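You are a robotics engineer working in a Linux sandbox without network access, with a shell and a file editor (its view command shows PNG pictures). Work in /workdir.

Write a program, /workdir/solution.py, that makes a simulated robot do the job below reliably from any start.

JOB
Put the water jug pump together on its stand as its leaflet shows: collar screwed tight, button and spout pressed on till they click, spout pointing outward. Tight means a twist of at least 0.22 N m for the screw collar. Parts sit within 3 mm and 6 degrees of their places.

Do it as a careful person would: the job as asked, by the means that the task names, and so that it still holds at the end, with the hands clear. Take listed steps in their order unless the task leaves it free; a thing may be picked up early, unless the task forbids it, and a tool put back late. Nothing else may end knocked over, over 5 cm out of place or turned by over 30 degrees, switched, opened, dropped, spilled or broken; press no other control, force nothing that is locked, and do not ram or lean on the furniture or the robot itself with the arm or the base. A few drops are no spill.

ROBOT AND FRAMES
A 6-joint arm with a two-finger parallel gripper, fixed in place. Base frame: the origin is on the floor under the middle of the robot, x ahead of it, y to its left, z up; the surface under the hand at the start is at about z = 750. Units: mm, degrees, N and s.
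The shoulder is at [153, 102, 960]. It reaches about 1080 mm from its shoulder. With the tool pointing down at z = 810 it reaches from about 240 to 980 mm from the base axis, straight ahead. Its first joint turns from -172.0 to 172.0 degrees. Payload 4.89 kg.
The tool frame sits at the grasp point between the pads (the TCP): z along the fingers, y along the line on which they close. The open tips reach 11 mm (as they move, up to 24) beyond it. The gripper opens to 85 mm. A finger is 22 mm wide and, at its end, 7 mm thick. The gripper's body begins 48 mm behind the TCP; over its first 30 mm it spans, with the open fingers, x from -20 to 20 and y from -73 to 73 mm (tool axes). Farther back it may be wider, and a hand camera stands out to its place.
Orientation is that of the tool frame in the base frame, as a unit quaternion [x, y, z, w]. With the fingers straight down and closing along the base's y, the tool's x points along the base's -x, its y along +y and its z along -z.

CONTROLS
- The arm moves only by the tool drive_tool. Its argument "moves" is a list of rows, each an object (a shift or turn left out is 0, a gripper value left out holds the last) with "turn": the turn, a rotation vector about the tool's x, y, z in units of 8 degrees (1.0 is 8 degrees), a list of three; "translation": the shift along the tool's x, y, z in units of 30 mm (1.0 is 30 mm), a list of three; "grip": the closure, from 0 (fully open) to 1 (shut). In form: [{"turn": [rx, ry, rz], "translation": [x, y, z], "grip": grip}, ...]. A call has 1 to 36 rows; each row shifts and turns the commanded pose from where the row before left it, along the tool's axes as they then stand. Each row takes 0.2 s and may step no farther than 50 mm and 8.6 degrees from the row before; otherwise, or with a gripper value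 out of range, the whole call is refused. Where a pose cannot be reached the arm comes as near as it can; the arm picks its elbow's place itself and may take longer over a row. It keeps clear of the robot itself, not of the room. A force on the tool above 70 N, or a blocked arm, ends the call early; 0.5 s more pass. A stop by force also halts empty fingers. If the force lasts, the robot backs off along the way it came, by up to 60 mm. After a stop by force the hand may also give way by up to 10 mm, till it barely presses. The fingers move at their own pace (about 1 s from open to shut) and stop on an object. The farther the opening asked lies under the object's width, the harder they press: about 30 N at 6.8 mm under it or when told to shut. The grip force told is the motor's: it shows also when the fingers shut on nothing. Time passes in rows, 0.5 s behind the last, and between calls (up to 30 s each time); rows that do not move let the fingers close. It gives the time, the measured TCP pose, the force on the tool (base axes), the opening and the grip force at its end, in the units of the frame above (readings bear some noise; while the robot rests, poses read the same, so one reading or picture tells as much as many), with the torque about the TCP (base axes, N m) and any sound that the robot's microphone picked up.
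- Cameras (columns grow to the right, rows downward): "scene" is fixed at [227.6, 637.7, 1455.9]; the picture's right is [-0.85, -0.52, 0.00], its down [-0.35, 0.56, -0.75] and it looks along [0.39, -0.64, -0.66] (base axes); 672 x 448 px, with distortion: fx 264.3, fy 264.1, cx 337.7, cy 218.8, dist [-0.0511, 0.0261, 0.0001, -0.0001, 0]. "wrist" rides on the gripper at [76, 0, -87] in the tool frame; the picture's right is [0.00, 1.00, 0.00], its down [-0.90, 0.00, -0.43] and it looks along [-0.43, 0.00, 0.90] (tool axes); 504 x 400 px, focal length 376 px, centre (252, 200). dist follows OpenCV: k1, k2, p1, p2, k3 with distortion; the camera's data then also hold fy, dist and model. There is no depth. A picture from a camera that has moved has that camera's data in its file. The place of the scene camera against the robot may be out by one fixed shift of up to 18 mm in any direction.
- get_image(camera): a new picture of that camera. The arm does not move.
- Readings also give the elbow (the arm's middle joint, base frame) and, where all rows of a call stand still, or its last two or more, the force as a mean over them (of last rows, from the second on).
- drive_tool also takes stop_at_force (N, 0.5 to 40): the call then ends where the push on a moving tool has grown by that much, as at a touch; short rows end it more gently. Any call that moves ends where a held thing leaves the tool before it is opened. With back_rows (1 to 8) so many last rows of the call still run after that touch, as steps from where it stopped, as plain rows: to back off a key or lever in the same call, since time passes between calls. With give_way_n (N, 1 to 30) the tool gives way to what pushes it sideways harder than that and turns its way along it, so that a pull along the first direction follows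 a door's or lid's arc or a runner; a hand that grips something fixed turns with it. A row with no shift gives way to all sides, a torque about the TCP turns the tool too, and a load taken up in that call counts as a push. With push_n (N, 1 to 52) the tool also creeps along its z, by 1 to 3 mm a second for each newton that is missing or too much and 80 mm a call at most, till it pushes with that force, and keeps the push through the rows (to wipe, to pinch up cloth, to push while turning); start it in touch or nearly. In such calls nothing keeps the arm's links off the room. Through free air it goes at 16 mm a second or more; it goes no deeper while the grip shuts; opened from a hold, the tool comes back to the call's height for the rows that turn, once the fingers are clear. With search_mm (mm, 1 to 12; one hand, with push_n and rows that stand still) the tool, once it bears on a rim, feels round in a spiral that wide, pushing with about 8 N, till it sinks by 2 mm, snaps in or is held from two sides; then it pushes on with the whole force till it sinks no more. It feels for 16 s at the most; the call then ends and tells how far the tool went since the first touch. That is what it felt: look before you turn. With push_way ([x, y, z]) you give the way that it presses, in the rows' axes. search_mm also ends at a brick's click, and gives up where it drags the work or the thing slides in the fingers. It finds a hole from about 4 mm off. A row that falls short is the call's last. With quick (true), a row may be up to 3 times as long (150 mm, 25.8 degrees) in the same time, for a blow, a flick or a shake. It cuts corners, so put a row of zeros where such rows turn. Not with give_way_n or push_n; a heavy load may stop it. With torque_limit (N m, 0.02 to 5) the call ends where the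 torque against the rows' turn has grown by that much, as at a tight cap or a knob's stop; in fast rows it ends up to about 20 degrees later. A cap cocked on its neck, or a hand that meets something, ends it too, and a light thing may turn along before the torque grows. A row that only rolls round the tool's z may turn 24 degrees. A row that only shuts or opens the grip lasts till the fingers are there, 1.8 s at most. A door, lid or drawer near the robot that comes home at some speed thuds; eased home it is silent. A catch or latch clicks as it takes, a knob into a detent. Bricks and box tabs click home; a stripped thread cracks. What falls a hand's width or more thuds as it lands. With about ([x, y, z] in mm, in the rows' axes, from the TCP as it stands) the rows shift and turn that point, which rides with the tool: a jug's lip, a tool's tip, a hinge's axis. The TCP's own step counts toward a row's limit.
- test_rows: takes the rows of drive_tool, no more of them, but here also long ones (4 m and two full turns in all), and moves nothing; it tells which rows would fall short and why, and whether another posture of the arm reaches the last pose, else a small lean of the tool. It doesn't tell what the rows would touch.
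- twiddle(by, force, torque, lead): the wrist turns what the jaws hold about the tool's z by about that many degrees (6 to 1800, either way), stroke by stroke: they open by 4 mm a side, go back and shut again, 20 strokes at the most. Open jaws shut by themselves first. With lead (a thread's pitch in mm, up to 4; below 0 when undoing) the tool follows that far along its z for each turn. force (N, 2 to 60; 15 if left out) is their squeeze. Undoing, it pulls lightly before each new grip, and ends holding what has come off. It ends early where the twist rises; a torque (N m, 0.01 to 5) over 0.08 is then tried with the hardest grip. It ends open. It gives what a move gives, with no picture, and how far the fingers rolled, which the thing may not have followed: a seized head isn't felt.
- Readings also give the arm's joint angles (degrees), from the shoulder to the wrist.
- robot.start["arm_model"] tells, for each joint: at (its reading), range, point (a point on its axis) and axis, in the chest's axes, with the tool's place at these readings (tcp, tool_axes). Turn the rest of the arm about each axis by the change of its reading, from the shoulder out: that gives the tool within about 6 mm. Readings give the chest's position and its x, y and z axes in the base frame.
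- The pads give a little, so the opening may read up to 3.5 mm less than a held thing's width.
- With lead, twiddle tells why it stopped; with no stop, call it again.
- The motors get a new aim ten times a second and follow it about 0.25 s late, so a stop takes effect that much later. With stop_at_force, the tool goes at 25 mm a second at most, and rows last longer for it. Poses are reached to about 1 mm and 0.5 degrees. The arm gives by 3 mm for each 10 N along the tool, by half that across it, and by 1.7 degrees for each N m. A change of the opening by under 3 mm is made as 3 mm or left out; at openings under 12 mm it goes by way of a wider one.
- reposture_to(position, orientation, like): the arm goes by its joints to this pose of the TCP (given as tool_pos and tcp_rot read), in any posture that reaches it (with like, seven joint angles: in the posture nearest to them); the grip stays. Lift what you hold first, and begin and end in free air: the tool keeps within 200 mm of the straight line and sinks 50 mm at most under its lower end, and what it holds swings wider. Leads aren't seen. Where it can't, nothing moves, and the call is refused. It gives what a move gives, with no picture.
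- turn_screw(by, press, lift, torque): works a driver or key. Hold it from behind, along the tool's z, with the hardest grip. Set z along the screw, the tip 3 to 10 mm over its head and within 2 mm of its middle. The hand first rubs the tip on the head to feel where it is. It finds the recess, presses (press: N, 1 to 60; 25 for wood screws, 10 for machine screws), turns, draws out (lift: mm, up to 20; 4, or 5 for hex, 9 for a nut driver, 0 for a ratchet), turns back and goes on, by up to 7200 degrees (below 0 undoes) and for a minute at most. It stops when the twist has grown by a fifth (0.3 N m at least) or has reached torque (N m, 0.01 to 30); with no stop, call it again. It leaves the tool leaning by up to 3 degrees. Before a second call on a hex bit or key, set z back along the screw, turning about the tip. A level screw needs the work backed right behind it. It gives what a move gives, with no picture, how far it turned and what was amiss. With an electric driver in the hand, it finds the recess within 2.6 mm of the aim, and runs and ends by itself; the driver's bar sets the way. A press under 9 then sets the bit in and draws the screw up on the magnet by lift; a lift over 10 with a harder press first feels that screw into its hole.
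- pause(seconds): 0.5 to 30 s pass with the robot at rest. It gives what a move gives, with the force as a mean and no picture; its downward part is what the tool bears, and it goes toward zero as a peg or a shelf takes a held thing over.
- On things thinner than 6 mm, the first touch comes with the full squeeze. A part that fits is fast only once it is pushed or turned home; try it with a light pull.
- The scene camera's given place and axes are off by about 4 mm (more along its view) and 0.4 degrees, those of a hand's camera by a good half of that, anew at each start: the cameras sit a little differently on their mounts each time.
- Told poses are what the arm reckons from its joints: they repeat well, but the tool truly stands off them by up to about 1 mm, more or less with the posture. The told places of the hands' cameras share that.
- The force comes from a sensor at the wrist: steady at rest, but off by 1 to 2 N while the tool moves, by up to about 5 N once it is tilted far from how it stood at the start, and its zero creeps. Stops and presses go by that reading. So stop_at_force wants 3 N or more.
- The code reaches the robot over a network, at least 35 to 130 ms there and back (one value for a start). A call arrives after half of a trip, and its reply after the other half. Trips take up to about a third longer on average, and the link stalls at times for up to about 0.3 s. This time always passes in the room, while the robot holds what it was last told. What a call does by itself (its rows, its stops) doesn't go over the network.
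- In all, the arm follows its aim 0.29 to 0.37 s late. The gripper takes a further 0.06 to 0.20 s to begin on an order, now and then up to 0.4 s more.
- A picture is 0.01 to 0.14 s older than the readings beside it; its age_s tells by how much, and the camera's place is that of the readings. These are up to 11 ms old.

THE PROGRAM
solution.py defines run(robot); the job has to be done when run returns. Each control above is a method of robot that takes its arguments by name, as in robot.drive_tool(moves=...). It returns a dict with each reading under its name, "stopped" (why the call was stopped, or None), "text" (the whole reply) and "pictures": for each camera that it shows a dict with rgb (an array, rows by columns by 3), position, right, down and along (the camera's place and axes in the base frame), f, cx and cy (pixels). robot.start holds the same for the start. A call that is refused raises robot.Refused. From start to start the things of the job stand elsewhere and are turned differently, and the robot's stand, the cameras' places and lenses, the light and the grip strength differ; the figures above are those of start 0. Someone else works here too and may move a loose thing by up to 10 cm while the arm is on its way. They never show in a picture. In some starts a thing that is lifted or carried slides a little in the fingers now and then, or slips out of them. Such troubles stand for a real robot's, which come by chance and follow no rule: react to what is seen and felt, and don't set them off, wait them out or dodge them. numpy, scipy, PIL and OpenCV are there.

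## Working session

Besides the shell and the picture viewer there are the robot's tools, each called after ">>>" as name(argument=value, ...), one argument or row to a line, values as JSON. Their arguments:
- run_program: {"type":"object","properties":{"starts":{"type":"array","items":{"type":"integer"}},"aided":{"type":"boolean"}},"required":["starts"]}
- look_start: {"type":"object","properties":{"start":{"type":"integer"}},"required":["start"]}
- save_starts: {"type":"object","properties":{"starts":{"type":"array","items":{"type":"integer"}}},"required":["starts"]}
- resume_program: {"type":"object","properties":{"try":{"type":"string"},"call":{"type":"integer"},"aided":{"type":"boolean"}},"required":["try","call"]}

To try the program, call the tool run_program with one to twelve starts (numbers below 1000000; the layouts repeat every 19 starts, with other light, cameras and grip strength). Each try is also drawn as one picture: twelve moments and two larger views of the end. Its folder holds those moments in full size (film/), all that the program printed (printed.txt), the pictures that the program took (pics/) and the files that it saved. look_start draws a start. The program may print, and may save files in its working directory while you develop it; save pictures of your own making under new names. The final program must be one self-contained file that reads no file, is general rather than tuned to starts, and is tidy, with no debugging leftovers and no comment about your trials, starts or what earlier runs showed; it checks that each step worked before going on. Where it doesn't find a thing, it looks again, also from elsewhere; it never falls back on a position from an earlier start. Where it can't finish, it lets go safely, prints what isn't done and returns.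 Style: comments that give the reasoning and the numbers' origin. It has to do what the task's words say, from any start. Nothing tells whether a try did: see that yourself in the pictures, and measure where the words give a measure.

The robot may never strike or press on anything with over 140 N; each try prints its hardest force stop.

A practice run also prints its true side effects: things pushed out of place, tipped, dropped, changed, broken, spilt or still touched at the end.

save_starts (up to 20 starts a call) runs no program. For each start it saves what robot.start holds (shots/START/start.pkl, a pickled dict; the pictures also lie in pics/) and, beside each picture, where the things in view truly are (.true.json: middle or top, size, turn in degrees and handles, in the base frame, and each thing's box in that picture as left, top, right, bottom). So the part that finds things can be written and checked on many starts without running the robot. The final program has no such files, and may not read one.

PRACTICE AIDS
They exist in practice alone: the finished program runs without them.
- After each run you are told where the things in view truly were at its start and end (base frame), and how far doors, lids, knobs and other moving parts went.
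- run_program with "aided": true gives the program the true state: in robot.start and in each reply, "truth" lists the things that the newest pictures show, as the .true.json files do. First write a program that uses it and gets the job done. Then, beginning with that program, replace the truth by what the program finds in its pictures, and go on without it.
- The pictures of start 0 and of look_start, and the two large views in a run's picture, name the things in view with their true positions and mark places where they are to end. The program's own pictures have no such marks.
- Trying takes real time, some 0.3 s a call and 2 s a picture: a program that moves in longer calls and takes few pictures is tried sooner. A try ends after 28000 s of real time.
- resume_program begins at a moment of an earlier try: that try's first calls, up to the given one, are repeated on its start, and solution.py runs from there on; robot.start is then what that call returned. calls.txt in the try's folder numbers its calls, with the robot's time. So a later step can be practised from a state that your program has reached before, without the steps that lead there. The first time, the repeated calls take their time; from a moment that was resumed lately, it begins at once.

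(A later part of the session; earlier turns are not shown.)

```bash
cd /workdir && cat src/g_plan.py src/h_arm.py
```

```text
# ---------------------------------------------------------------------------
# Planning: how to hold a part, and how to get about without touching anything.
# ---------------------------------------------------------------------------
RELEASE = 8       # the fingers let go by opening this much
STAND_OFF = 60    # a grasp is approached, and left, from this far back along the fingers
JOINT = 45 * unit(grid((-1, 0, 1), (-1, 0, 1), (-1, 0)))  # the lower half of a wrist joint's housing


@lru_cache(maxsize=None)
def hand_points(gap):
    """Points all over the fingers, and all over the rest of the hand."""
    groups = [], []
    for low, high, room in zip(*hand_boxes(gap)):
        points = grid(*[np.linspace(a, b, int((b - a) / (2 + 2 * room)) + 2) for a, b in zip(low, high)])
        groups[int(room > 1)].append(points[((points == low) | (points == high)).any(1)])
    return [np.concatenate(group) for group in groups]


def hand_lack(terrain, tcp, gap, side=2):
    """How far the hand has to go up to be clear; its bulky parts are known less well and get more room."""
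    fingers, rest = hand_points(round(gap))
    return max(terrain.lack(apply(tcp, fingers), side) + 0.5, terrain.lack(apply(tcp, rest), max(side, 8)) + 6)


def strain(terrain, tcp):
    """A cost for the arm's posture: infinite where it does not get there or would touch something."""
    stance = posture(tcp)
    if stance is None or terrain.lack((stance[1][:, None] + JOINT).reshape(-1, 3), 20) > -10:
        return np.inf
    return abs(stance[0][3]) / 120 + angle_between(tcp[:3, 2], -EZ) / 12


def route(terrain, start, goal, gap, load, floor):
    """Poses from over start to over goal: an arc round the turret, pulled in if need be to pass the leaflet,
    that rises and falls once and keeps hand and load (points in the tool frame) 20 mm off all things."""
    ends = np.array([start[:3, 3], goal[:3, 3]]) - SHOULDER
    radii, angles = norm(ends[:, :2]), [posture(tcp, lenient=True)[0] for tcp in (start, goal)]
    count = int(max(norm(ends[1] - ends[0]) / 25, np.abs(angles[1] - angles[0]).max() / 8)) + 2
    found = []
    for side, pull in [(side, pull) for side in (20, 8) for pull in (0, 80, 160, 240, 320)]:
        if found and (side < 20 or pull > min(found, key=lambda pair: pair[0])[0] * 3):
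            break
        path, heights = [], []
        for share in np.linspace(0, 1, count):
            radius = max(np.interp(share, (0, 1), radii) - pull * np.sin(np.pi * share), min(450, *radii))
            about = spin(EZ * (heading(ends[0]) + share * wrap(heading(ends[1]) - heading(ends[0]))))
            tcp = pose(SHOULDER + about @ [radius, 0, np.interp(share, (0, 1), ends[:, 2])],
                       attitude(*(angles[0] + share * (angles[1] - angles[0]))))
            points = apply(tcp, np.r_[load, hand_points(round(gap))[0][::7]])
            lack = max(hand_lack(terrain, tcp, gap, side), terrain.lack(points, side)) + side
            path.append(tcp)
            heights.append(tcp[2, 3] + max(0, lack, floor - points[:, 2].min()))
        heights = np.maximum(heights, np.maximum(np.r_[heights[1:], 0], np.r_[0, heights[:-1]]))
        heights = np.minimum(np.maximum.accumulate(heights), np.maximum.accumulate(heights[::-1])[::-1])
        if heights.max() < TABLE + 600:
            path = [raised(tcp, z - tcp[2, 3]) for tcp, z in zip(path, heights)]
            if all(strain(terrain, tcp) < np.inf for tcp in path[1:]):
                found.append((heights.max() - max(start[2, 3], goal[2, 3]) + pull / 3, path))
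    if not found:
        raise Trouble("no free way")
    return min(found, key=lambda pair: pair[0])[1]


class Grip:
    """A part in the fingers: its pose in the tool frame, and its width there."""

    def __init__(self, part, held, width, cost=0.0):
        self.part, self.held, self.width, self.cost = part, held, width, cost

    @property
    def points(self):
        return apply(self.held, self.part.shape.skin[::3])

    def clashes(self, gap):
        """Whether the hand, opened so far, meets the part on its way in."""
        low, high, room = hand_boxes(gap)
        low[:, 2] = -np.inf
        points = self.points[:, None]
        return bool(((points > low - room[:, None]) & (points < high + room[:, None])).all(2).any())


def in_fingers(grip, view, others):
    """The pose in the tool frame that the view shows a held part to have. The pads keep it in their middle plane,
    but it may have slid along them or swung between them. The view tells the distance of the coil, and of the little
    that shows of the spout, to 2 mm only, so these are taken to slide straight unless they are plainly elsewhere."""
    shape, pinch = grip.part.shape, pose(EZ * (tip_reach(grip.width) - 6))
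    vague = grip.part in (spring, spout)

    def fitted(start, across, swung):
        def nudged(x):
            return pinch @ pose(x[:3], spin(x[3:6])) @ inv(pinch) @ start @ upright((0, 0, 0), x[6])
        x, share, count = adjust(shape, [view], lambda x, _: inv(view.camera) @ view.tool @ nudged(x),
                                 (across, 0.2, 2, 0.5, swung, 0.5, 4), reaches=(6, 4, 2, 2), others=others)
        return Match(nudged(x), share, count)

    slides = grid(np.arange(-14, 15, 1.5), (0,), np.arange(-12, 28, 1.5)) @ view.tool[:3, :3].T
    swings = [pinch @ pose(turn=spin(EY * angle)) @ inv(pinch) for angle in range(-48, 49, 6)]
    finds = sorted((scan(shape, [view], view.tool @ swung @ grip.held, slides, 2) for swung in swings),
                   key=lambda find: -find[0])
    same = fitted(grip.held, *((0.03, 0.1) if vague else (2, 4)))
    other = best(fitted(inv(view.tool) @ place, 2, 4) for _, place in finds[:4])
    if other.share > SURE and other.count > 40 and other.merit > (1.4 if vague else 1.15) * same.merit:
        return other.place
    return same.place if same.share > 0.25 else grip.held


@lru_cache(maxsize=None)
def grips(part):
    """All ways to pinch a part across its axis, the fingers slanting to that axis by up to 135 degrees."""
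    found = []
    for rank, height in enumerate(part.pinches):
        for slant in (0, 10, 20, 30, 45, 60, 90, 120, 135, -10, -20, -30, -45, -60, -90, -120, -135):
            for yaw in (0,) if part.shape.round else range(0, 360, 15):
                # The pinch lies 4 mm inside the pads' ends; with a slant, as far inside their leading corner.
                inside = np.array([-7 * np.clip(1.5 * np.sin(np.radians(2 * slant)), -1, 1), 0, -4])
                tips = pose(EZ * height, spin(EZ * yaw) @ spin(EY * slant) @ DOWN) @ pose(-inside)
                skin = apply(inv(tips), part.shape.skin)
                under = skin[(np.abs(skin[:, 0]) < 11) & (np.abs(skin[:, 2] + 19) < 19), 1]
                pinched = skin[norm((skin - inside)[:, ::2]) < 5, 1]
                if len(pinched) and np.abs(under).max() < np.ptp(pinched) / 2 + 1:
                    width = 2 * np.abs(under).max()
                    grip = Grip(part, pose(EZ * tip_reach(width)) @ inv(tips), width, rank + abs(slant) / 15)
                    if not grip.clashes(width + 3) and not grip.clashes(width + 14):
                        found.append(grip)
    return found


def delivery(grip, goal, terrain, near=None):
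    """The best way to bring a held part to its goal: a cost, the tool's pose with the part there, and how far
    above that it has to be let go so that the fingers can open. None if there is no way."""
    part, found = grip.part, []
    for yaw in range(0, 360, 15) if part.shape.round else (0,):
        if near is None or not part.shape.round:
            tcp = goal @ upright((0, 0, 0), yaw) @ inv(grip.held)
        else:  # counted from the part's present turn, so that it need not turn at all
            now = near @ grip.held
            tcp = pose(goal[:3, 3], spin(EZ * yaw) @ swing(now[:3, 2], EZ) @ now[:3, :3]) @ inv(grip.held)
        if tcp[2, 2] < -0.5 and posture(tcp):
            lift = max(0, *(hand_lack(terrain, tcp, grip.width + more) for more in (0, RELEASE)))
            if lift <= part.drop:
                cost = lift / 4 + max(strain(terrain, raised(tcp, up)) for up in (0, 120))
                if near is not None and norm((tcp - near)[:2, 3]) < 40:
                    cost += norm(turn_of(inv(near) @ tcp)) / 5
                found.append((cost, tcp, lift))
    return min((way for way in found if way[0] < np.inf), key=lambda way: way[0], default=None)


def rest_for(grip):
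    """How to set down a part that can't be delivered as it is held: a cost, and the tool's orientation.
    Upright if it can stand and the hand, leaning by 50 degrees at most, gets it near enough to that; else lying."""
    part, found = grip.part, []
    for rank, bed in enumerate(part.beds[:3]):
        down = grip.held[:3, :3] @ bed
        if rank and part.shape.round:  # it lies as well on any side, so take the one that faces away from the hand
            axis = grip.held[:3, 2]
            down = unit(EZ - axis[2] * axis + 1e-3 * grip.held[:3, 0])
        lean = angle_between(down, EZ)
        spare = (part.tip if rank == 0 else 12) if part.tip or rank else -90
        if lean - spare <= 50:
            eased = spin(unit(np.cross(down, EZ)) * max(0, lean - 45)) @ down
            found.append((10 + 10 * bool(rank) + lean / 30, swing(eased, -EZ + 1e-6 * EX) if lean > 179 else DOWN @ swing(eased, EZ)))
    return min(found, key=lambda pair: pair[0], default=None)


def grasp(part, place, goal, terrain, near=None):
    """The best way to take a part from its place: the grip, the tool's pose and how far to open.
    One from which it can go straight to its goal is preferred to one that needs a second grasp."""
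    places = [place] + [flipped(part, place)] * (part.reversible and tilt_of(place) > 60)
    if part.shape.round:  # turned about its axis, starting from where the fingers close level
        middle = apply(place, part.shape.middle)
        levels = [spin(EZ * heading(place[:3, 2])) @ spin(EY * tilt_of(place)) if tilt_of(place) > 5
                  else spin(EZ * outward(middle)) for place in places]
        places = [pose(middle, level @ spin(EZ * yaw)) @ pose(-part.shape.middle)
                  for level in levels for yaw in range(0, 360, 15)]
    options = []
    for grip in grips(part):
        for tcp in (place @ inv(grip.held) for place in places):
            if tcp[2, 2] < -0.6 and abs(tcp[2, 1]) < 0.45:
                turn = 0 if near is None else norm(turn_of(inv(near) @ tcp)) / 20
                options.append((grip.cost + 6 * abs(tcp[2, 1]) + turn, grip, tcp))
    onward, choice, least = {}, None, np.inf
    for cost, grip, tcp in sorted(options, key=lambda option: option[0]):
        if cost >= least:
            break
        if not posture(tcp) or hand_lack(terrain, tcp, grip.width) > 0:
            continue
        # Wide open and with 6 mm to spare all round is best; less is accepted at a cost.
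        room = next(((min(grip.width + more, FULL_GAP), rank) for rank, (more, side) in enumerate(((20, 6), (14, 4), (10, 2)))
                     if hand_lack(terrain, tcp, min(grip.width + more, FULL_GAP), side) <= 0), None)
        if room is None:
            continue
        cost += 1.5 * room[1] + max(strain(terrain, raised(tcp @ pose(-EZ * back), up))
                                    for back, up in ((0, 0), (0, 70), (STAND_OFF, 70)))
        if cost < least:
            if grip not in onward:
                onward[grip] = (delivery(grip, goal, terrain) or rest_for(grip) or (np.inf,))[0]
            if cost + onward[grip] < least:
                choice, least = (grip, tcp, room[0]), cost + onward[grip]
    if choice is None:
        raise Trouble("no way to grip the " + part.name)
    return choice


def sight(terrain, mount, point, distance, turn):
    """A tool pose from which the camera sees a point, a little above the picture's middle and so over the fingers."""
    for more, aside, lean in [(more, aside, lean) for more in (0, 50, 100) for aside in (0, -25, 25)
                              for lean in (0, 10, -10, 20, -20, 30, 40)]:
        turned = pose(point, spin(EZ * outward(point)) @ spin(-EY * lean) @ spin(EZ * (turn + aside)) @ DOWN)
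        tcp = turned @ pose(-apply(mount, (distance + more) * unit(np.array([0, -0.1, 1]))))
        if hand_lack(terrain, tcp, FULL_GAP, 20) < -20 and max(strain(terrain, raised(tcp, up)) for up in (0, 40)) < np.inf:
            return tcp
    raise Trouble("no place to look from")


# ---------------------------------------------------------------------------
# The arm.
# ---------------------------------------------------------------------------
def between(a, b, share):
    return pose(a[:3, 3] + share * (b[:3, 3] - a[:3, 3]), a[:3, :3] @ spin(share * turn_of(inv(a) @ b)))


def alike(a, b, shift, turn):
    return norm((a - b)[:3, 3]) < shift and norm(turn_of(inv(a) @ b)) < turn


class Arm:
    def __init__(self, robot):
        self.robot, self.reply = robot, robot.start
        self.aim = self.tcp  # rows count from the commanded pose, so it is tracked here
        self.clicked = False
        self.told_mount = self.mount = inv(self.tcp) @ camera_of(robot.start["pictures"]["wrist"])

    @property
    def tcp(self):
        return pose(self.reply["tool_pos"], Rotation.from_quat(self.reply["tcp_rot"]).as_matrix())

    @property
    def gap(self):
        return self.reply["finger_gap"]

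    @property
    def torque(self):
        """About the vertical; above 0 the hand meets resistance to a turn that tightens."""
        return self.reply["ft_torque"][2]

    def look(self):
        return View(self.robot.get_image(camera="wrist")["pictures"]["wrist"], self.gap, self.told_mount, self.mount)

    def drive(self, rows, **options):
        """Runs the rows; tells whether they ran to their end and the tool got there."""
        self.reply = self.robot.drive_tool(moves=rows, **options)
        self.clicked |= bool(re.search(r"heard:.*(snap|click)", self.reply["text"]))
        for row in rows:
            self.aim = self.aim @ pose(np.multiply(row.get("translation", [0, 0, 0]), 30),
                                       spin(np.multiply(row.get("turn", [0, 0, 0]), 8)))
        arrived = not self.reply["stopped"] and ("push_n" in options or alike(self.aim, self.tcp, 6, 3))
        # Landings scatter by 0.3 mm, so the tracked pose is only eased towards them, unless it is plainly off.
        self.aim = between(self.aim, self.tcp, 0.25) if arrived and alike(self.aim, self.tcp, 1.5, 0.7) else self.tcp
        return arrived

    def move(self, *path, step=45.0, **options):
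        """Goes through the poses in straight lines, by at most step mm and 8 degrees a row."""
        rows, last = [], self.aim
        for start, goal in zip((self.aim, *path), path):
            count = int(max(norm((goal - start)[:3, 3]) / step, norm(turn_of(inv(start) @ goal)) / 8.2)) + 1
            for now in (between(start, goal, (i + 1) / count) for i in range(count)):
                change, last = inv(last) @ now, now
                rows.append({"translation": (change[:3, 3] / 30).tolist(), "turn": (turn_of(change) / 8).tolist()})
        return all(self.drive(rows[i:i + 36], **options) for i in range(0, len(rows), 36))

    def roll(self, angle, count, **options):
        return self.drive([{"turn": [0, 0, angle / count / 8]}] * count, **options)

    def open_to(self, gap):
        self.drive([{"grip": float(np.clip(1 - gap / FULL_GAP, 0, 1))}])
```

```bash
cd /workdir && sed -n 1,260p src/i_job.py
```

```text
# ---------------------------------------------------------------------------
# The job.
# ---------------------------------------------------------------------------
TIGHT = 0.42  # N m; about twice what is asked, as the reading scatters by 0.05
SEATED = 2.4  # a part is down if it stands less than this above its seat: the task's 3 mm less the measuring error
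PUSHES = (12, 18, 24, 30, 38, 46, 52)  # N; rising to the most that the arm gives, so as to use no more than is needed


class Job:
    def __init__(self, robot):
        self.arm = Arm(robot)
        self.bench = None
        self.grip = None  # what is in the fingers
        self.screwed = False
        self.last_seen = {}  # for a part that has gone astray, a point to look at first

    # ----- getting about -----

    def check_grip(self):
        reply = self.arm.reply
        if self.grip and ("left the tool" in str(reply["stopped"]) or reply["gripper_force"] < 4
                          or self.arm.gap < self.grip.width - 6):
            part, self.grip = self.grip.part, None
            self.last_seen[part] = np.array([*self.arm.tcp[:2, 3], TABLE + 30])
            raise Trouble(f"the {part.name} slipped out of the fingers")

    def go(self, *path, **options):
        """A move that should meet nothing."""
        arrived = self.arm.move(*path, **{"step": 30 if self.grip else 45, **options})
        self.check_grip()
        if not arrived:
            raise Trouble(f"a move ended early ({self.arm.reply['stopped'] or 'out of reach'})")

    def feel(self, goal, step=3):
        """Goes slowly till it touches or is there; gives the distance that was left.
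        The stop comes 0.3 s late, which adds about 5 N for each mm of step."""
        self.arm.move(goal, step=step, stop_at_force=4)
        self.check_grip()
        return norm((goal - self.arm.tcp)[:3, 3])

    def travel(self, goal):
        """Up, across and down. A part is carried low, in case it slips; the empty hand clears every loose
        part. The pump is given a wide berth, since someone may shift the stand by 10 cm."""
        arm, bench = self.arm, self.bench
        terrain = bench.terrain()
        if bench.stand is not None:
            disc = grid(*[np.arange(-110, 111, 2)] * 2)
            terrain.add(disc[norm(disc) <= 110] + [*bench.stand[:2, 3], bench.crest() - 8])
        all_known = self.grip and len(bench.loose) + len(bench.seated) + 1 >= len(PARTS)
        path = route(terrain, arm.aim, goal, arm.gap, self.grip.points if self.grip else np.zeros((0, 3)),
                     TABLE + (30 if all_known else 115))
        for leg in (path[:1], path[1:], [goal]):
            if not alike(arm.aim, leg[-1], 1, 1):
                self.go(*leg)

    def look_at(self, point, distance, turn=0):
        self.travel(sight(self.bench.terrain(), self.arm.mount, point, distance, turn))
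        if not self.grip and self.arm.gap < FULL_GAP - 4:
            self.arm.open_to(FULL_GAP)
        return self.arm.look()

    def look_round(self, point, distance=190):
        """Two views of a point, 110 degrees apart; the one nearer to the hand's present turn first."""
        first = 55 if posture(self.arm.aim, lenient=True)[0][3] < 0 else -40
        return [self.look_at(point, distance, turn) for turn in (first, -first)]

    # ----- finding things -----

    def find_leaflet(self):
        """Looks round from high up until the leaflet shows, and then straight at it to make sure."""
        arm = self.arm
        bearing = outward(arm.aim[:3, 3])
        open_air = Terrain(upright(spin(EZ * bearing) @ [1100, 0, TABLE], bearing - 90), [])

        def glance(ahead, towards):
            wrist = SHOULDER + spin(EZ * bearing) @ [ahead, 0, 290]
            tcp = pose(wrist, spin(EZ * towards) @ spin(-EY * 43) @ DOWN) @ pose(EZ * HAND)
            self.go(*route(open_air, arm.aim, tcp, arm.gap, np.zeros((0, 3)), TABLE))
            return arm.look()

        for ahead, aside in [(ahead, aside) for ahead in (400, 470) for aside in (0, 45, -45, 90, -90)]:
            with suppress(Trouble):
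                view = glance(ahead, bearing + aside)
                match = find_leaflet(view)
                if match.share > 0.3:
                    second = glance(ahead, heading((match.place - view.camera)[:3, 3]) + 5)
                    match = fit(LEAFLET, [view, second], best([match, find_leaflet(second)]).place, FLAT)
                    if match.share > SURE and has_prints(second, match.place):
                        return match.place
        raise Trouble("the leaflet is not in sight")

    def survey(self, pattern=0):
        """Two rows of views over the table; each pattern looks from other places."""
        shift, turn = ((0, 0), (60, 35), (-60, -35))[pattern % 3]
        points = [(x + shift, -375 - abs(shift), 0) for x in range(-400, 401, 200)]
        points += [(x - shift, -150, 0) for x in range(380, -381, -190)]
        views = []
        for point in apply(self.bench.leaflet, points):
            try:
                views.append(self.look_at(point, 390, turn))
            except Trouble:
                self.check_grip()
        return views

    def explore(self):
        """Finds everything on the table, and where the camera truly sits on the hand."""
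        arm = self.arm
        bench = self.bench = Bench(self.find_leaflet())
        views = self.survey()
        bench.stand = bench.find_stand(views).place
        for _ in range(4):
            close = [self.look_at(bench.stand[:3, 3] + 50 * EZ, 300)]
            bench.stand = bench.find_stand(close).place
            close += [self.look_at(bench.stand[:3, 3] + 50 * EZ, 190, turn) for turn in (-65, 0, 65)]
            share, stand, mount = calibrate(close, bench.stand, arm.told_mount)
            if share > 0.6:  # four views that agree reach 0.7 or more
                break
        else:
            raise Trouble("the stand is not in sight")
        bench.stand, arm.mount = stand, mount
        for view in views:
            view.mount_at(mount)
        bench.leaflet = fit(LEAFLET, views, bench.leaflet, FLAT).place
        bench.find_boards(views)
        bench.find_parts(views)

    def find_stand(self, views, others=()):
        """Keeps track of the stand: in these views, else from higher up, else in a survey. Gives how far it has gone."""
        bench = self.bench
        with suppress(Trouble):
            return bench.follow_stand(views, others)
        view = self.look_at(bench.stand[:3, 3] + 60 * EZ, 350)
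        try:
            bench.follow_stand([view], self.load(view))
        except Trouble:
            match = bench.find_stand(self.survey())
            if match.share < SURE:
                raise
            bench.stand = match.place
        return np.inf

    def locate(self, part):
        """Finds a loose part and gives two close views of it. If it is not where it was, it is
        looked for from higher up, and then all over the table."""
        bench = self.bench
        for attempt in range(5):
            if part in bench.loose:
                middle = self.last_seen[part] = apply(bench.loose[part], part.shape.middle)
                views = self.look_round(middle)
                match = bench.turned(part, views, bench.judge(part, views, bench.loose.pop(part)))
                match = best([match, bench.find(part, views, [middle])])
                if match.share > SURE:
                    bench.loose[part] = match.place
                    del self.last_seen[part]
                    return views
            views = self.look_round(self.last_seen.pop(part), 340) if part in self.last_seen else self.survey(attempt)
            match = bench.find(part, views)
            if match.share > 0.24:  # worth a closer look
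                bench.loose[part] = match.place
        raise Trouble(f"the {part.name} is not in sight")

    # ----- taking, bringing and letting go -----

    def load(self, view):
        return [(self.grip.part.shape, view.tool @ self.grip.held)] if self.grip else []

    def take(self, part):
        """Closes the fingers on a loose part, after a last look from just above it."""
        arm, bench = self.arm, self.bench
        views = self.locate(part)
        terrain, goal = bench.terrain(part), bench.goal(part)
        grip, tcp, opening = grasp(part, bench.loose[part], goal, terrain)
        for _ in range(3):
            arm.open_to(opening)
            self.travel(tcp @ pose(-EZ * STAND_OFF))
            view = arm.look()
            alone = bench.judge(part, [view], bench.loose[part], spread=(1, 1, 1, 2, 2, 2), reaches=(4, 2, 2))
            together = bench.judge(part, views + [view], bench.loose[part])
            if min(alone.share, together.share) < 0.8 * SURE:
                raise Trouble(f"the {part.name} is no longer where it was")
            bench.loose[part], planned = together.place, (tcp, opening)
            grip, tcp, opening = grasp(part, together.place, goal, terrain, near=arm.aim)
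            if alike(tcp, planned[0], 10, 17):
                break
        if abs(opening - planned[1]) > 3:
            arm.open_to(opening)
        self.go(tcp @ pose(-EZ * (STAND_OFF - 10)))
        if self.feel(tcp) > 3:
            self.go(arm.aim @ pose(-EZ * STAND_OFF), step=15)
            raise Trouble(f"the fingers met something on their way to the {part.name}")
        arm.open_to(grip.width - 8)  # the full squeeze
        if abs(arm.gap - grip.width) > 4 or arm.reply["gripper_force"] < 8:
            arm.open_to(opening)
            self.go(arm.aim @ pose(-EZ * STAND_OFF), step=15)
            raise Trouble(f"the fingers did not close on the {part.name}")
        del bench.loose[part]
        landed = (inv(arm.tcp) @ tcp)[:3, 3] * [1, 0, 1]  # along y the closing fingers have centred it
        own_turn = heading((inv(tcp @ grip.held) @ together.place)[:3, 0])
        self.grip = Grip(part, pose(landed) @ grip.held @ upright((0, 0, 0), own_turn), arm.gap)

    def release(self):
        """Lets go and backs off along the fingers; gives the part's place."""
        arm, grip = self.arm, self.grip
        place, self.grip = arm.tcp @ grip.held, None
        self.bench.loose[grip.part] = place
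        arm.open_to(grip.width + RELEASE)
        self.go(arm.aim @ pose(-EZ * STAND_OFF), step=12)
        return place

    def set_down(self):
        """Puts what is held on a free patch of the table, the way that best allows a new grasp."""
        arm, bench, grip = self.arm, self.bench, self.grip
        terrain, turn = bench.terrain(), (rest_for(grip) or (0, arm.aim[:3, :3]))[1]
        spots = apply(bench.leaflet, grid(range(-420, 421, 20), range(-440, -139, 20)))
        # Free for 100 mm all round is best; and it should be near, and at a middling reach.
        cost = sum(100.0 * (terrain.height(spots, side) > TABLE + 0.1) for side in (40, 40, 40, 40, 70, 100))
        cost += 0.2 * norm((spots - arm.aim[:3, 3])[:, :2]) + np.maximum(np.abs(norm((spots - SHOULDER)[:, :2]) - 580) - 120, 0)
        for spot in spots[np.argsort(cost)[:40]]:
            ways = []
            for yaw in range(0, 360, 15):
                tcp = pose((0, 0, 0), spin(EZ * yaw) @ turn)
                tcp[:3, 3] = spot - apply(tcp @ grip.held, grip.part.shape.middle)
                tcp = raised(tcp, max(terrain.lack(apply(tcp, grip.points)), hand_lack(terrain, tcp, grip.width + RELEASE)))
                ways.append((tcp[2, 3] + max(strain(terrain, raised(tcp, up)) for up in (0, 100)), tcp))
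            height, tcp = min(ways, key=lambda way: way[0])
            if height < np.inf and apply(tcp, grip.points)[:, 2].min() < TABLE + 15:
                self.travel(raised(tcp, 25))
                self.feel(raised(tcp, -1), 1.5)
                self.release()
                return
        raise Trouble(f"no place to set the {grip.part.name} down")

    def line_up(self, part, high):
        """Brings the held part over its goal, either above the whole pump or just above where it enters, and measures
        there how it sits in the fingers and where the stand is. Tells whether it is in line; None if it can't be."""
        def plan():
            terrain = bench.terrain()
            way = delivery(self.grip, bench.goal(part, 0), terrain, arm.aim)
            if way:
                points = apply(way[1], self.grip.points)
                entry = max(terrain.lack(points, 4), way[2]) + 6
                return way[1], max(entry, bench.crest() + 14 - points[:, 2].min()) if high else entry

        arm, bench = self.arm, self.bench
        before = plan()
        if before is None:
            return None
        if high:
            self.travel(raised(*before))
        elif self.feel(raised(*before)) > 2:
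            return False
        view = arm.look()
        self.grip.held = in_fingers(self.grip, view, bench.things())
        if self.find_stand([view], self.load(view)) > 3:
            return False
        after = plan()
        return after and alike(before[0], after[0], 4, 4)
```

```bash
cd /workdir && sed -n 260,490p src/i_job.py; cat dev/trace.py dev/data.py dev/lib.py dev/ed.py dev/t_find.py dev/t_plan.py
```

```text
    def lower(self, part):
        """Goes from the part's first host straight down to its last. Where it catches on a rim,
        it tries again from points all round, 1.3 and then 2.4 mm off. Tells whether it got there."""
        arm, bench = self.arm, self.bench
        ways = [delivery(self.grip, bench.goal(part, host), bench.terrain(), arm.aim) for host in (0, -1)]
        if None in ways:
            return False
        (_, first, _), (_, tcp, lift) = ways
        top = raised(first, arm.aim[2, 3] - first[2, 3])
        end = raised(tcp, lift + 1 if lift > 1 else -8)
        self.go(top)
        for shift in [(0, 0, 0)] + [spin(EZ * turn) @ EX * off for off in (1.3, 2.4) for turn in (0, 180, 60, 240, 120, 300)]:
            if any(shift):
                back = raised(arm.aim, 3)
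                self.go(back, pose(shift) @ between(top, end, (top[2, 3] - back[2, 3]) / (top[2, 3] - end[2, 3])))
            self.feel(end, 1)
            if arm.tcp[2, 3] - tcp[2, 3] < lift + 3.5:
                return lift > 1 or bool(arm.reply["stopped"])  # with nothing under it, it has missed
        return False

    def insert(self, part):
        """Brings the held part onto its goal; tells whether it could."""
        tries = 0
        for _ in range(7):
            ready = self.line_up(part, high=True) and self.line_up(part, high=False)
            if ready and self.lower(part):
                return True
            tries += bool(ready)
            if ready is None or tries == 2:
                break
            self.go(raised(self.arm.aim, 10), step=5)
        return False

    # ----- checking and driving home -----

    def inspect(self, part):
        """Looks at a part that has been put on. Gives how far it stands above its seat, or None if it is not in line."""
        bench = self.bench
        bench.loose.pop(part, None)
        bench.seated.setdefault(part, inv(bench.stand) @ bench.goal(part))
        for _ in range(3):
            views = self.look_round(apply(bench.stand @ part.seat, part.shape.middle))
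            if self.find_stand(views) < 3:
                break
        # Little of a seated part shows, so it is taken to stand upright unless a lean fits plainly better.
        start = bench.stand @ upright(bench.seated[part][:3, 3], heading(bench.seated[part][:3, 0]))
        match = best(bench.judge(part, views, raised(start, up), spread=(2, 2, 3, 0.03, 0.03, 12), reaches=(6, 4, 2, 2))
                     for up in (0, 4, 8, 13, -4))
        leaning = bench.turned(part, views, bench.judge(part, views, match.place if match.count else start))
        if leaning.merit > (1.2 if part.shape.round else 1.05) * match.merit + 0.1:
            match = leaning
        place = inv(bench.stand) @ (match.place if match.share > SURE else start)
        aside = norm(apply(inv(part.seat) @ place, part.shape.middle * EZ)[:2])
        askew = tilt_of(place) > 7 or part is body and abs(heading(place[:3, 0])) > 6
        if match.share < SURE or askew or aside > 4.5 or place[2, 3] < part.seat[2, 3] - 4.5:
            del bench.seated[part]
            bench.loose[part] = bench.stand @ place
            return None
        bench.seated[part] = place
        for host in {body, bellows} & set(bench.seated) - {part}:
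            match = fit(host.shape, views, bench.stand @ bench.seated[host], (1, 1, 0.5, 0.5, 0.5, 2),
                        reaches=(4, 2, 2), others=bench.pump(host))
            if match.share > SURE:
                bench.seated[host] = inv(bench.stand) @ match.place
        return place[2, 3] - part.seat[2, 3]

    def reach_over(self, tcp, gap):
        """Goes with the empty hand to a pose given in the stand's frame, checking on the way that the stand has stayed."""
        arm, bench = self.arm, self.bench
        for _ in range(4):
            goal = bench.stand @ tcp
            self.travel(raised(goal, max(bench.crest() + 14 + tip_reach(0) - goal[2, 3], 14)))
            if self.find_stand([arm.look()]) < 3:
                arm.open_to(gap)
                return bench.stand @ tcp
        raise Trouble("the stand does not stay")

    def over(self, part, height, roll):
        """A pose in the stand's frame with the fingers pointing down the axis of a seated part."""
        point = self.bench.stand @ [*apply(self.bench.seated[part], part.shape.middle * EZ)[:2], height, 1]
        turret = posture(pose(point[:3], DOWN), lenient=True)[0][0]
        return inv(self.bench.stand) @ pose(point[:3], attitude(turret, 0, 0, roll))

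    def press(self, part, forces=()):
        """Sets the finger tips on a seated part and pushes; gives how far above its seat they then feel it."""
        arm = self.arm
        height = part.seat[2, 3] + part.shape.skin[:, 2].max() + tip_reach(part.straddle)
        home = self.reach_over(self.over(part, height, 0), part.straddle)
        self.go(raised(home, max(self.bench.seated[part][2, 3] - part.seat[2, 3], part.proud) + 8), step=15)
        self.feel(raised(home, -4), 1)
        if forces:
            self.push(forces)
            self.go(raised(arm.aim, 4))
            self.feel(raised(home, -4), 1)
        high = arm.tcp[2, 3] - home[2, 3]
        self.bench.seated[part][2, 3] = part.seat[2, 3] + high
        self.go(raised(arm.aim, 30), step=10)
        return high

    def push(self, forces):
        """Pushes along the fingers with one force after the other, until it clicks."""
        floor = self.arm.tcp[2, 3] - 30  # what gives way farther than that has nothing under it
        for force in forces:
            if not self.arm.clicked and self.arm.tcp[2, 3] > floor:
                self.arm.drive([{}] * 6, push_n=force)

    def screw(self):
        """Turns the collar down in half turns, following its thread with a light push, and then tightens it
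        in small steps. The tips stay 9 mm above the collar's seat, so that the palm clears the bellows."""
        arm, bench = self.arm, self.bench
        start = self.reach_over(self.over(collar, collar.seat[2, 3] + 9 + tip_reach(58), -100), 72)
        if self.feel(start) > 3:
            self.go(raised(arm.aim, 80), step=15)
            raise Trouble("the fingers met something on their way to the collar")
        twist = 0
        for _ in range(10):  # the thread has two and a half turns
            idle = arm.torque
            arm.open_to(50)
            if not 55 < arm.gap < 62:
                break
            self.screwed = True
            if not arm.roll(180, 36, push_n=4, torque_limit=0.15):
                for _ in range(20):
                    arm.roll(1.5, 1)
                    twist = arm.torque - idle
                    if twist > TIGHT:
                        break
            if twist > TIGHT:
                # The body has 2.5 degrees of play each way in the fork; turning back by that and by
                # what the arm has given (1.7 degrees for each N m) leaves the outlet in the middle.
                arm.roll(-2.5 - 1.7 * twist, 2)
                break
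            arm.open_to(72)
            back = -posture(arm.aim, lenient=True)[0][3] - 100
            self.go(raised(arm.aim, start[2, 3] - arm.aim[2, 3]))
            arm.roll(back, int(abs(back) / 20) + 1)
            self.go(start)
        arm.open_to(72)
        self.go(raised(arm.aim, 80), step=15)
        return twist > TIGHT

    # ----- the steps -----

    @property
    def fast(self):
        """Whether the part in work may be locked to the pump, so that lifting it would lift the pump."""
        return self.screwed or self.arm.clicked

    def put_on(self, part):
        """Takes a loose part and lets it go in its place; tells whether it could."""
        if not self.grip:
            self.take(part)
            self.go(raised(self.arm.aim, 22), step=6)
        if not self.insert(part):
            self.set_down()
            return False
        if part is spout and self.grip.held[2, 2] < -0.96 and self.grip.held[2, 3] > tip_reach(0) + 30:
            self.push(PUSHES)  # held straight and above its shoulder, on which the finger tips then bear
        self.release()
        return True

    def correct_spout(self):
        """Takes the spout where it stands in the outlet, turns it outward and pushes it home."""
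        arm, bench = self.arm, self.bench
        bench.loose[spout] = bench.stand @ bench.seated.pop(spout)
        self.take(spout)
        self.go(pose(apply(arm.aim, self.grip.held[:3, 3]), bench.stand[:3, :3]) @ inv(self.grip.held), step=5)
        self.push(PUSHES)
        self.release()
        self.inspect(spout)

    def fit(self, part):
        """One try at a step of the leaflet, from whatever state the last one left; tells whether it is done."""
        arm, bench = self.arm, self.bench
        if self.fast and self.grip:
            self.release()
        if not (self.fast or part in bench.seated or self.put_on(part)):
            return False
        high = self.inspect(part)
        if high is None:
            return False
        if part is collar:
            return self.screw() and self.press(collar) < SEATED
        if part is button:
            high = self.press(button, PUSHES)
        elif part is spout:
            if not arm.clicked or abs(heading(bench.seated[spout][:3, 0])) > 4:
                self.correct_spout()
                return False
        elif part is spring:
            high -= 2  # a coil's height shows less well, and if it hangs, it hangs 17 mm high
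        elif high > SEATED:
            high = self.press(part, (10,))
        if high < SEATED and (arm.clicked or not part.proud):
            return True
        if not self.fast:
            bench.loose[part] = bench.stand @ bench.seated.pop(part)
        return False

    def step(self, part):
        self.screwed = self.arm.clicked = False
        return self.retry(lambda: self.fit(part), 10)

    def retry(self, step, tries):
        for _ in range(tries):
            try:
                if step() is not False:
                    return True
            except (Trouble, self.arm.robot.Refused) as trouble:
                print("Trying again:", trouble)
        return False

    def leave(self):
        """Puts down what is still held and takes the hand well away from the pump."""
        if self.grip:
            self.retry(self.release if self.fast else self.set_down, 2)
        if self.bench and self.bench.stand is not None:
            self.retry(lambda: self.travel(sight(self.bench.terrain(), self.arm.mount, self.bench.stand[:3, 3], 480, 0)), 2)


def run(robot):
    job, left = Job(robot), list(PARTS)
    if job.retry(job.explore, 3):
        while left and job.step(left[0]):
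            left.pop(0)
    job.leave()
    print("Not done: " + ", ".join(part.name for part in left) if left else "The pump is together.")


# ===== development wrapper =====
import time as _time, pickle as _pickle, traceback as _tb
np.set_printoptions(precision=1,suppress=True,linewidth=200)
_S={'pic':0,'call':0,'truth':{},'depth':0,'t0':_time.process_time()}
def _p(*a): print('%4d %3d %4.0f'%(_S['call'],_S['pic'],_time.process_time()-_S['t0']),'  '*_S['depth']+' '.join(str(x) for x in a),flush=True)
def _d(T): return '%s t%.1f y%.0f'%(T[:3,3],tilt_of(T),heading(T[:3,0]))
def _e(part,place):
    t=_S['truth'].get(part.name)
    return '' if t is None else 'ERR %s tilt %.0f/%d'%(apply(place,part.shape.middle)-t['centre'],tilt_of(place),t['tilt'])
def _wrap(cls,name,after=None,enter=False):
    f=getattr(cls,name)
    def g(self,*a,**k):
        tag=name+' '+' '.join(x.name if isinstance(x,Part) else str(x) for x in list(a)+list(k.values()) if isinstance(x,(Part,bool,int,float,tuple)))
        if enter: _p('>',tag); _S['depth']+=1
        try: r=f(self,*a,**k)
        except Exception as e:
            _S['depth']-=enter; _p('!',tag,repr(e)); raise
        _S['depth']-=enter
        if after: 
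            s=after(self,r,*a,**k)
            if s is not None: _p(tag,s)
        return r
    setattr(cls,name,g)
def _drive(self,r,rows,**k):
    _S['call']+=1; R=self.reply; heard=[l for l in R['text'].split('\n') if l.startswith('heard') or 'out of reach' in l]
    if not r or heard or 'push_n' in k or (len(rows)==1 and 'turn' in rows[0] and 'translation' not in rows[0]):
        return '%s tcp %s F %s T %s gap %s/%s %s %s'%(r,self.tcp[:3,3],R['wrist_force'],R['ft_torque'],R['finger_gap'],R['gripper_force'],(R['stopped'] or '')[:60],heard)
_wrap(Arm,'drive',_drive)
def _look(self):
    r=self.robot.get_image(camera='wrist'); _S['pic']+=1; _S['call']+=1
    _S['truth'].update({t['name']:t for t in r.get('truth',[])})
    j=_S['job']; b=j.bench; e=dict(gap=self.gap,truth=dict(_S['truth']),held=j.grip and (j.grip.part.name,j.grip.held.copy(),j.grip.width))
    if b: e.update(leaflet=b.leaflet,stand=b.stand,boards=[p for _,p in b.boards],holders=[(int(s is HOLDERS[1][1]),p) for s,p in b.holders],loose={p.name:v.copy() for p,v in b.loose.items()},seated={p.name:v.copy() for p,v in b.seated.items()})
    _L['pics'][_S['pic']]=e; _L.update(told=self.told_mount,mount=self.mount,stand=b and b.stand)
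    return View(r['pictures']['wrist'],self.gap,self.told_mount,self.mount)
Arm.look=_look
_L={'pics':{}}
_wrap(Job,'__init__',lambda s,r,*a:_S.update(job=s))
_wrap(Job,'find_leaflet',lambda s,r:_d(r))
_wrap(Job,'explore',lambda s,r:'stand %s mount %s boards %d '%(_d(s.bench.stand),(s.arm.mount-s.arm.told_mount)[:3,3],len(s.bench.boards))+'missing %s'%[p.name for p in PARTS if p not in s.bench.loose],True)
_wrap(Job,'survey',lambda s,r,*a:len(r))
_wrap(Job,'fit',lambda s,r,p:r,True)
_wrap(Job,'locate',lambda s,r,p:_d(s.bench.loose[p])+' '+_e(p,s.bench.loose[p]))
_wrap(Job,'take',lambda s,r,p:'gap %.1f force %.0f slant %.0f pose %s'%(s.arm.gap,s.arm.reply['gripper_force'],angle_between(s.grip.held[:3,2],-EZ),posture(s.arm.aim,True)[0].round()))
_wrap(Job,'line_up',lambda s,r,p,high:r if not r else None)
_wrap(Job,'insert',lambda s,r,p:'%s at %s'%(r,_d(inv(s.bench.stand)@s.arm.tcp@s.grip.held)))
_wrap(Job,'inspect',lambda s,r,p:'%s %s'%(None if r is None else round(r,1),_d(s.bench.seated[p])+' '+_e(p,s.bench.stand@s.bench.seated[p]) if p in s.bench.seated else 'loose '+_d(inv(s.bench.stand)@s.bench.loose[p])+_e(p,s.bench.loose[p])))
_wrap(Job,'set_down',lambda s,r:'',True); _wrap(Job,'press',lambda s,r,*a:r,True); _wrap(Job,'screw',lambda s,r:r,True); _wrap(Job,'correct_spout',lambda s,r:r,True)
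_wrap(Bench,'follow_stand',lambda s,r,*a:'gone %.1f'%r if r>1 else None)
_wrap(Bench,'find',lambda s,r,p,*a:'%.2f %s'%(r.share,_d(r.place) if r.count else '') if r.share<0.45 else None)
_in=in_fingers
def in_fingers(grip,view,others):
    r=_in(grip,view,others); m=grip.part.shape.middle
    _p('in_fingers',apply(r,m)-apply(grip.held,m),turn_of(r@inv(grip.held)),'%.2f'%fit(grip.part.shape,[view],view.tool@r,(.1,)*6,reaches=(2,)).share,_e(grip.part,view.tool@r)); return r
_run=run
def run(robot):
    try: _run(robot)
    except Exception: _tb.print_exc(file=__import__('sys').stdout); raise
    finally: _pickle.dump(_L,open('log.pkl','wb'))
    _p('end')
exec(open('/workdir/dev/lib.py').read())
MOUNT=pose((77.05,-0.15,-86.25),np.array([[0,1,0],[-0.9024,0,-0.4309],[-0.4309,0,0.9024]]).T)
def load(k):
    d=glob.glob('/workdir/runs/02[23]_start%d'%(38+k))[0]
    L=pickle.load(open(d+'/log.pkl','rb')); truth={}
    for e in L[::-1]:
        for t in e[3]: truth.setdefault(t['name'],t)
    return [View(e[1],e[2],MOUNT,MOUNT) for e in L],truth
def err(part,place,t):
    c=apply(place,part.shape.middle); return '%s %.0f,%.0f t%d/%d'%(part.name.split()[1][:4],norm((c-t['centre'])[:2]),(c-t['centre'])[2],tilt_of(place),t['tilt'])
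def bench(k,views=True):
    V,tr=load(k) if views else ([],None); lf,st,mount,bo,ho,lo=pickle.load(open('/workdir/cache/bench%d.pkl'%k,'rb'))
    b=Bench(lf); b.stand=st; b.boards=[(BOARD,p) for p in bo[:2]]; b.holders=[(HOLDERS[0 if t else 1][1],p) for t,p in ho[:2]]
    b.loose={p:lo[p.name] for p in PARTS if p.name in lo}
    for v in V: v.mount_at(mount)
    return b,V,tr
def pic(run,call,gap=85,shift=None,mount=None):
    f='/workdir/runs/%s/pics/%03d_wrist'%(run,call); p=json.load(open(f+'.json')); p['rgb']=cv2.imread(f+'.png')[:,:,::-1].copy()
    return View(p,gap,MOUNT,mount if mount is not None else pose(shift)@MOUNT if shift is not None else MOUNT)
def calls(run): return sorted(int(os.path.basename(f).split('_')[0]) for f in glob.glob('/workdir/runs/%s/pics/*_wrist.png'%run))[1:]
class Run:
    """Pictures of a traced run, with the calibrated mount."""
    def __init__(s,run):
        s.run=run; s.C=calls(run); f='/workdir/cache/%s.pkl'%run
        if os.path.exists('/workdir/runs/%s/log.pkl'%run):
            s.log=pickle.load(open('/workdir/runs/%s/log.pkl'%run,'rb')); s.told,s.mount,s.stand=s.log['told'],s.log['mount'],s.log['stand']; return
        s.log=None
        st=pickle.load(open('/workdir/shots/%s/start.pkl'%run.split('start')[1],'rb'))
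        s.told=s.mount=inv(pose(st['tool_pos'],Rotation.from_quat(st['tcp_rot']).as_matrix()))@camera_of(st['pictures']['wrist'])
        if not os.path.exists(f):
            import re
            m=re.search(r'\d+ +(\d+) +\d+ explore +stand \[([^\]]*)\] t\S+ y(\S+)',open('/workdir/runs/%s/printed.txt'%run).read())
            n=int(m[1]); pickle.dump(calibrate([s(k) for k in range(n-3,n+1)],upright([float(x) for x in m[2].split()],float(m[3])),s.told)[1:],open(f,'wb'))
        s.stand,s.mount=pickle.load(open(f,'rb'))
    def __call__(s,n,gap=85):
        if s.log: gap=s.log['pics'][n]['gap']
        f='/workdir/runs/%s/pics/%03d_wrist'%(s.run,s.C[n-1]); p=json.load(open(f+'.json')); p['rgb']=cv2.imread(f+'.png')[:,:,::-1].copy()
        return View(p,gap,s.told,s.mount)
    def bench(s,n):
        e=s.log['pics'][n]; b=Bench(e['leaflet']); b.stand=e['stand']; N={p.name:p for p in PARTS}
        b.boards=[(BOARD,p) for p in e['boards']]; b.holders=[(HOLDERS[k][1],p) for k,p in e['holders']]
        b.loose={N[k]:v for k,v in e['loose'].items()}; b.seated={N[k]:v for k,v in e['seated'].items()}; return b
import glob,pickle,json,time,sys,os
for _f in sorted(glob.glob('/workdir/src/[a-z]_*.py')): exec(compile(open(_f).read(),_f,'exec'))
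def overlay(view,items,sc=3,pad=12,others=(),gamma=0.75):
    pts=[view.edges(s,inv(view.camera)@T,others)[1] for s,T in items]
    allp=np.concatenate(pts)
    if not len(allp): return np.zeros((50,50,3),np.uint8)
    lo=np.maximum(allp.min(0)-pad,0).astype(int); hi=(allp.max(0)+pad).astype(int)
    im=view.rgb[lo[1]:hi[1],lo[0]:hi[0],::-1]
    im=cv2.resize((255*(im/255.)**gamma).astype(np.uint8),None,fx=sc,fy=sc,interpolation=cv2.INTER_CUBIC)
    for k,uv in enumerate(pts):
        for p in uv: cv2.circle(im,tuple(np.round(((p-lo+0.5)*sc-0.5)*8).astype(int)),8,[(0,255,0),(255,0,255),(0,255,255)][k%3],-1,cv2.LINE_AA,3)
    return im[::-1,::-1].copy()
def sheet(ims,out,W=1900):
    rows=[[]]
    for i in ims:
        if sum(j.shape[1] for j in rows[-1])+i.shape[1]>W and rows[-1]: rows.append([])
        rows[-1].append(i)
    R=[]
    for r in rows:
        h=max(i.shape[0] for i in r); x=np.hstack([np.pad(i,((0,h-i.shape[0]),(0,0),(0,0))) for i in r]); R.append(x)
    w=max(r.shape[1] for r in R)
    cv2.imwrite(out,np.vstack([np.pad(r,((0,0),(0,w-r.shape[1]),(0,0))) for r in R]))
np.set_printoptions(precision=2,suppress=True,linewidth=160)
def edit(name,*pairs):
    p='/workdir/src/'+name; s=open(p).read()
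    for a,b in zip(pairs[::2],pairs[1::2]):
        assert s.count(a)==1,(name,s.count(a),a)
        s=s.replace(a,b)
    open(p,'w').write(s)
def between(name,a,b,new):
    p='/workdir/src/'+name; s=open(p).read(); i=s.index(a); j=s.index(b,i) if b else len(s)
    open(p,'w').write(s[:i]+new+s[j:])
exec(open('/workdir/dev/data.py').read())
for k in eval(sys.argv[1]):
    V,tr=load(k); t0=time.time(); t=tr['pump leaflet']
    b=Bench(fit(LEAFLET,V[:15],upright((*t['centre'][:2],750),t['yaw']),FLAT).place)
    S=V[5:15]; m2=b.find_stand(V[15:16]); sh,b.stand,mount=calibrate(V[15:],m2.place,MOUNT)
    for v in V: v.mount_at(mount)
    t2=time.time(); b.find_boards(S); t3=time.time()
    out=[]
    for part in (body, collar, bung, button, ring, spout, bellows, spring, riser):
        m=b.find(part,S)
        if m.share>SURE: b.loose[part]=m.place
        out.append((err(part,m.place,tr[part.name]) if m.count and part.name in tr else part.name+' NONE')+' %.2f'%m.share)
    print(k,'%.2f'%sh,len(b.boards),' | '.join(out),'times %.0f %.0f'%(t3-t2,time.time()-t3),flush=True)
    pickle.dump((b.leaflet,b.stand,mount,[p for _,p in b.boards],[(int(s.bounds[1,2])>35,p) for s,p in b.holders],{p.name:T for p,T in b.loose.items()}),open('/workdir/cache/bench%d.pkl'%k,'wb'))
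exec(open('/workdir/dev/data.py').read())
for p in PARTS:
    t=time.time(); G=grips(p); print(p.name,len(G),'%.1fs'%(time.time()-t),sorted({(round(g.width),int(round(angle_between(g.held[:3,2],-EZ)))) for g in G}))
for k in eval(sys.argv[1]):
    b,_,_=bench(k,False); out=[]; t0=time.time()
    for p in PARTS:
        if p in b.loose:
            try:
                T=b.terrain(p); g,tcp,op=grasp(p,b.loose[p],b.goal(p),T); del b.loose[p]
                d=delivery(g,b.goal(p),T)
                A=sight(T,MOUNT,apply(tcp@g.held,p.shape.middle),190,40); B=sight(T,MOUNT,apply(tcp@g.held,p.shape.middle),190,-40)
                route(T,A,B,85,np.zeros((0,3)),865); route(T,B,tcp@pose(-EZ*60),op,np.zeros((0,3)),865)
                if d: r=route(T,raised(tcp,22),raised(d[1],70),g.width,g.points,780)
                out.append('%s c%.0f s%d o%d r%d l%s'%(p.name.split()[1][:3],g.cost,angle_between(g.held[:3,2],-EZ),op-g.width,posture(tcp)[0][3],'%.0f'%d[2] if d else 'REGRASP'))
            except Trouble as e: out.append('%s FAIL %s'%(p.name,e))
        b.loose.pop(p,None); b.seated[p]=p.seat
    print(k,' | '.join(out),'%.0fs'%(time.time()-t0),flush=True)
```

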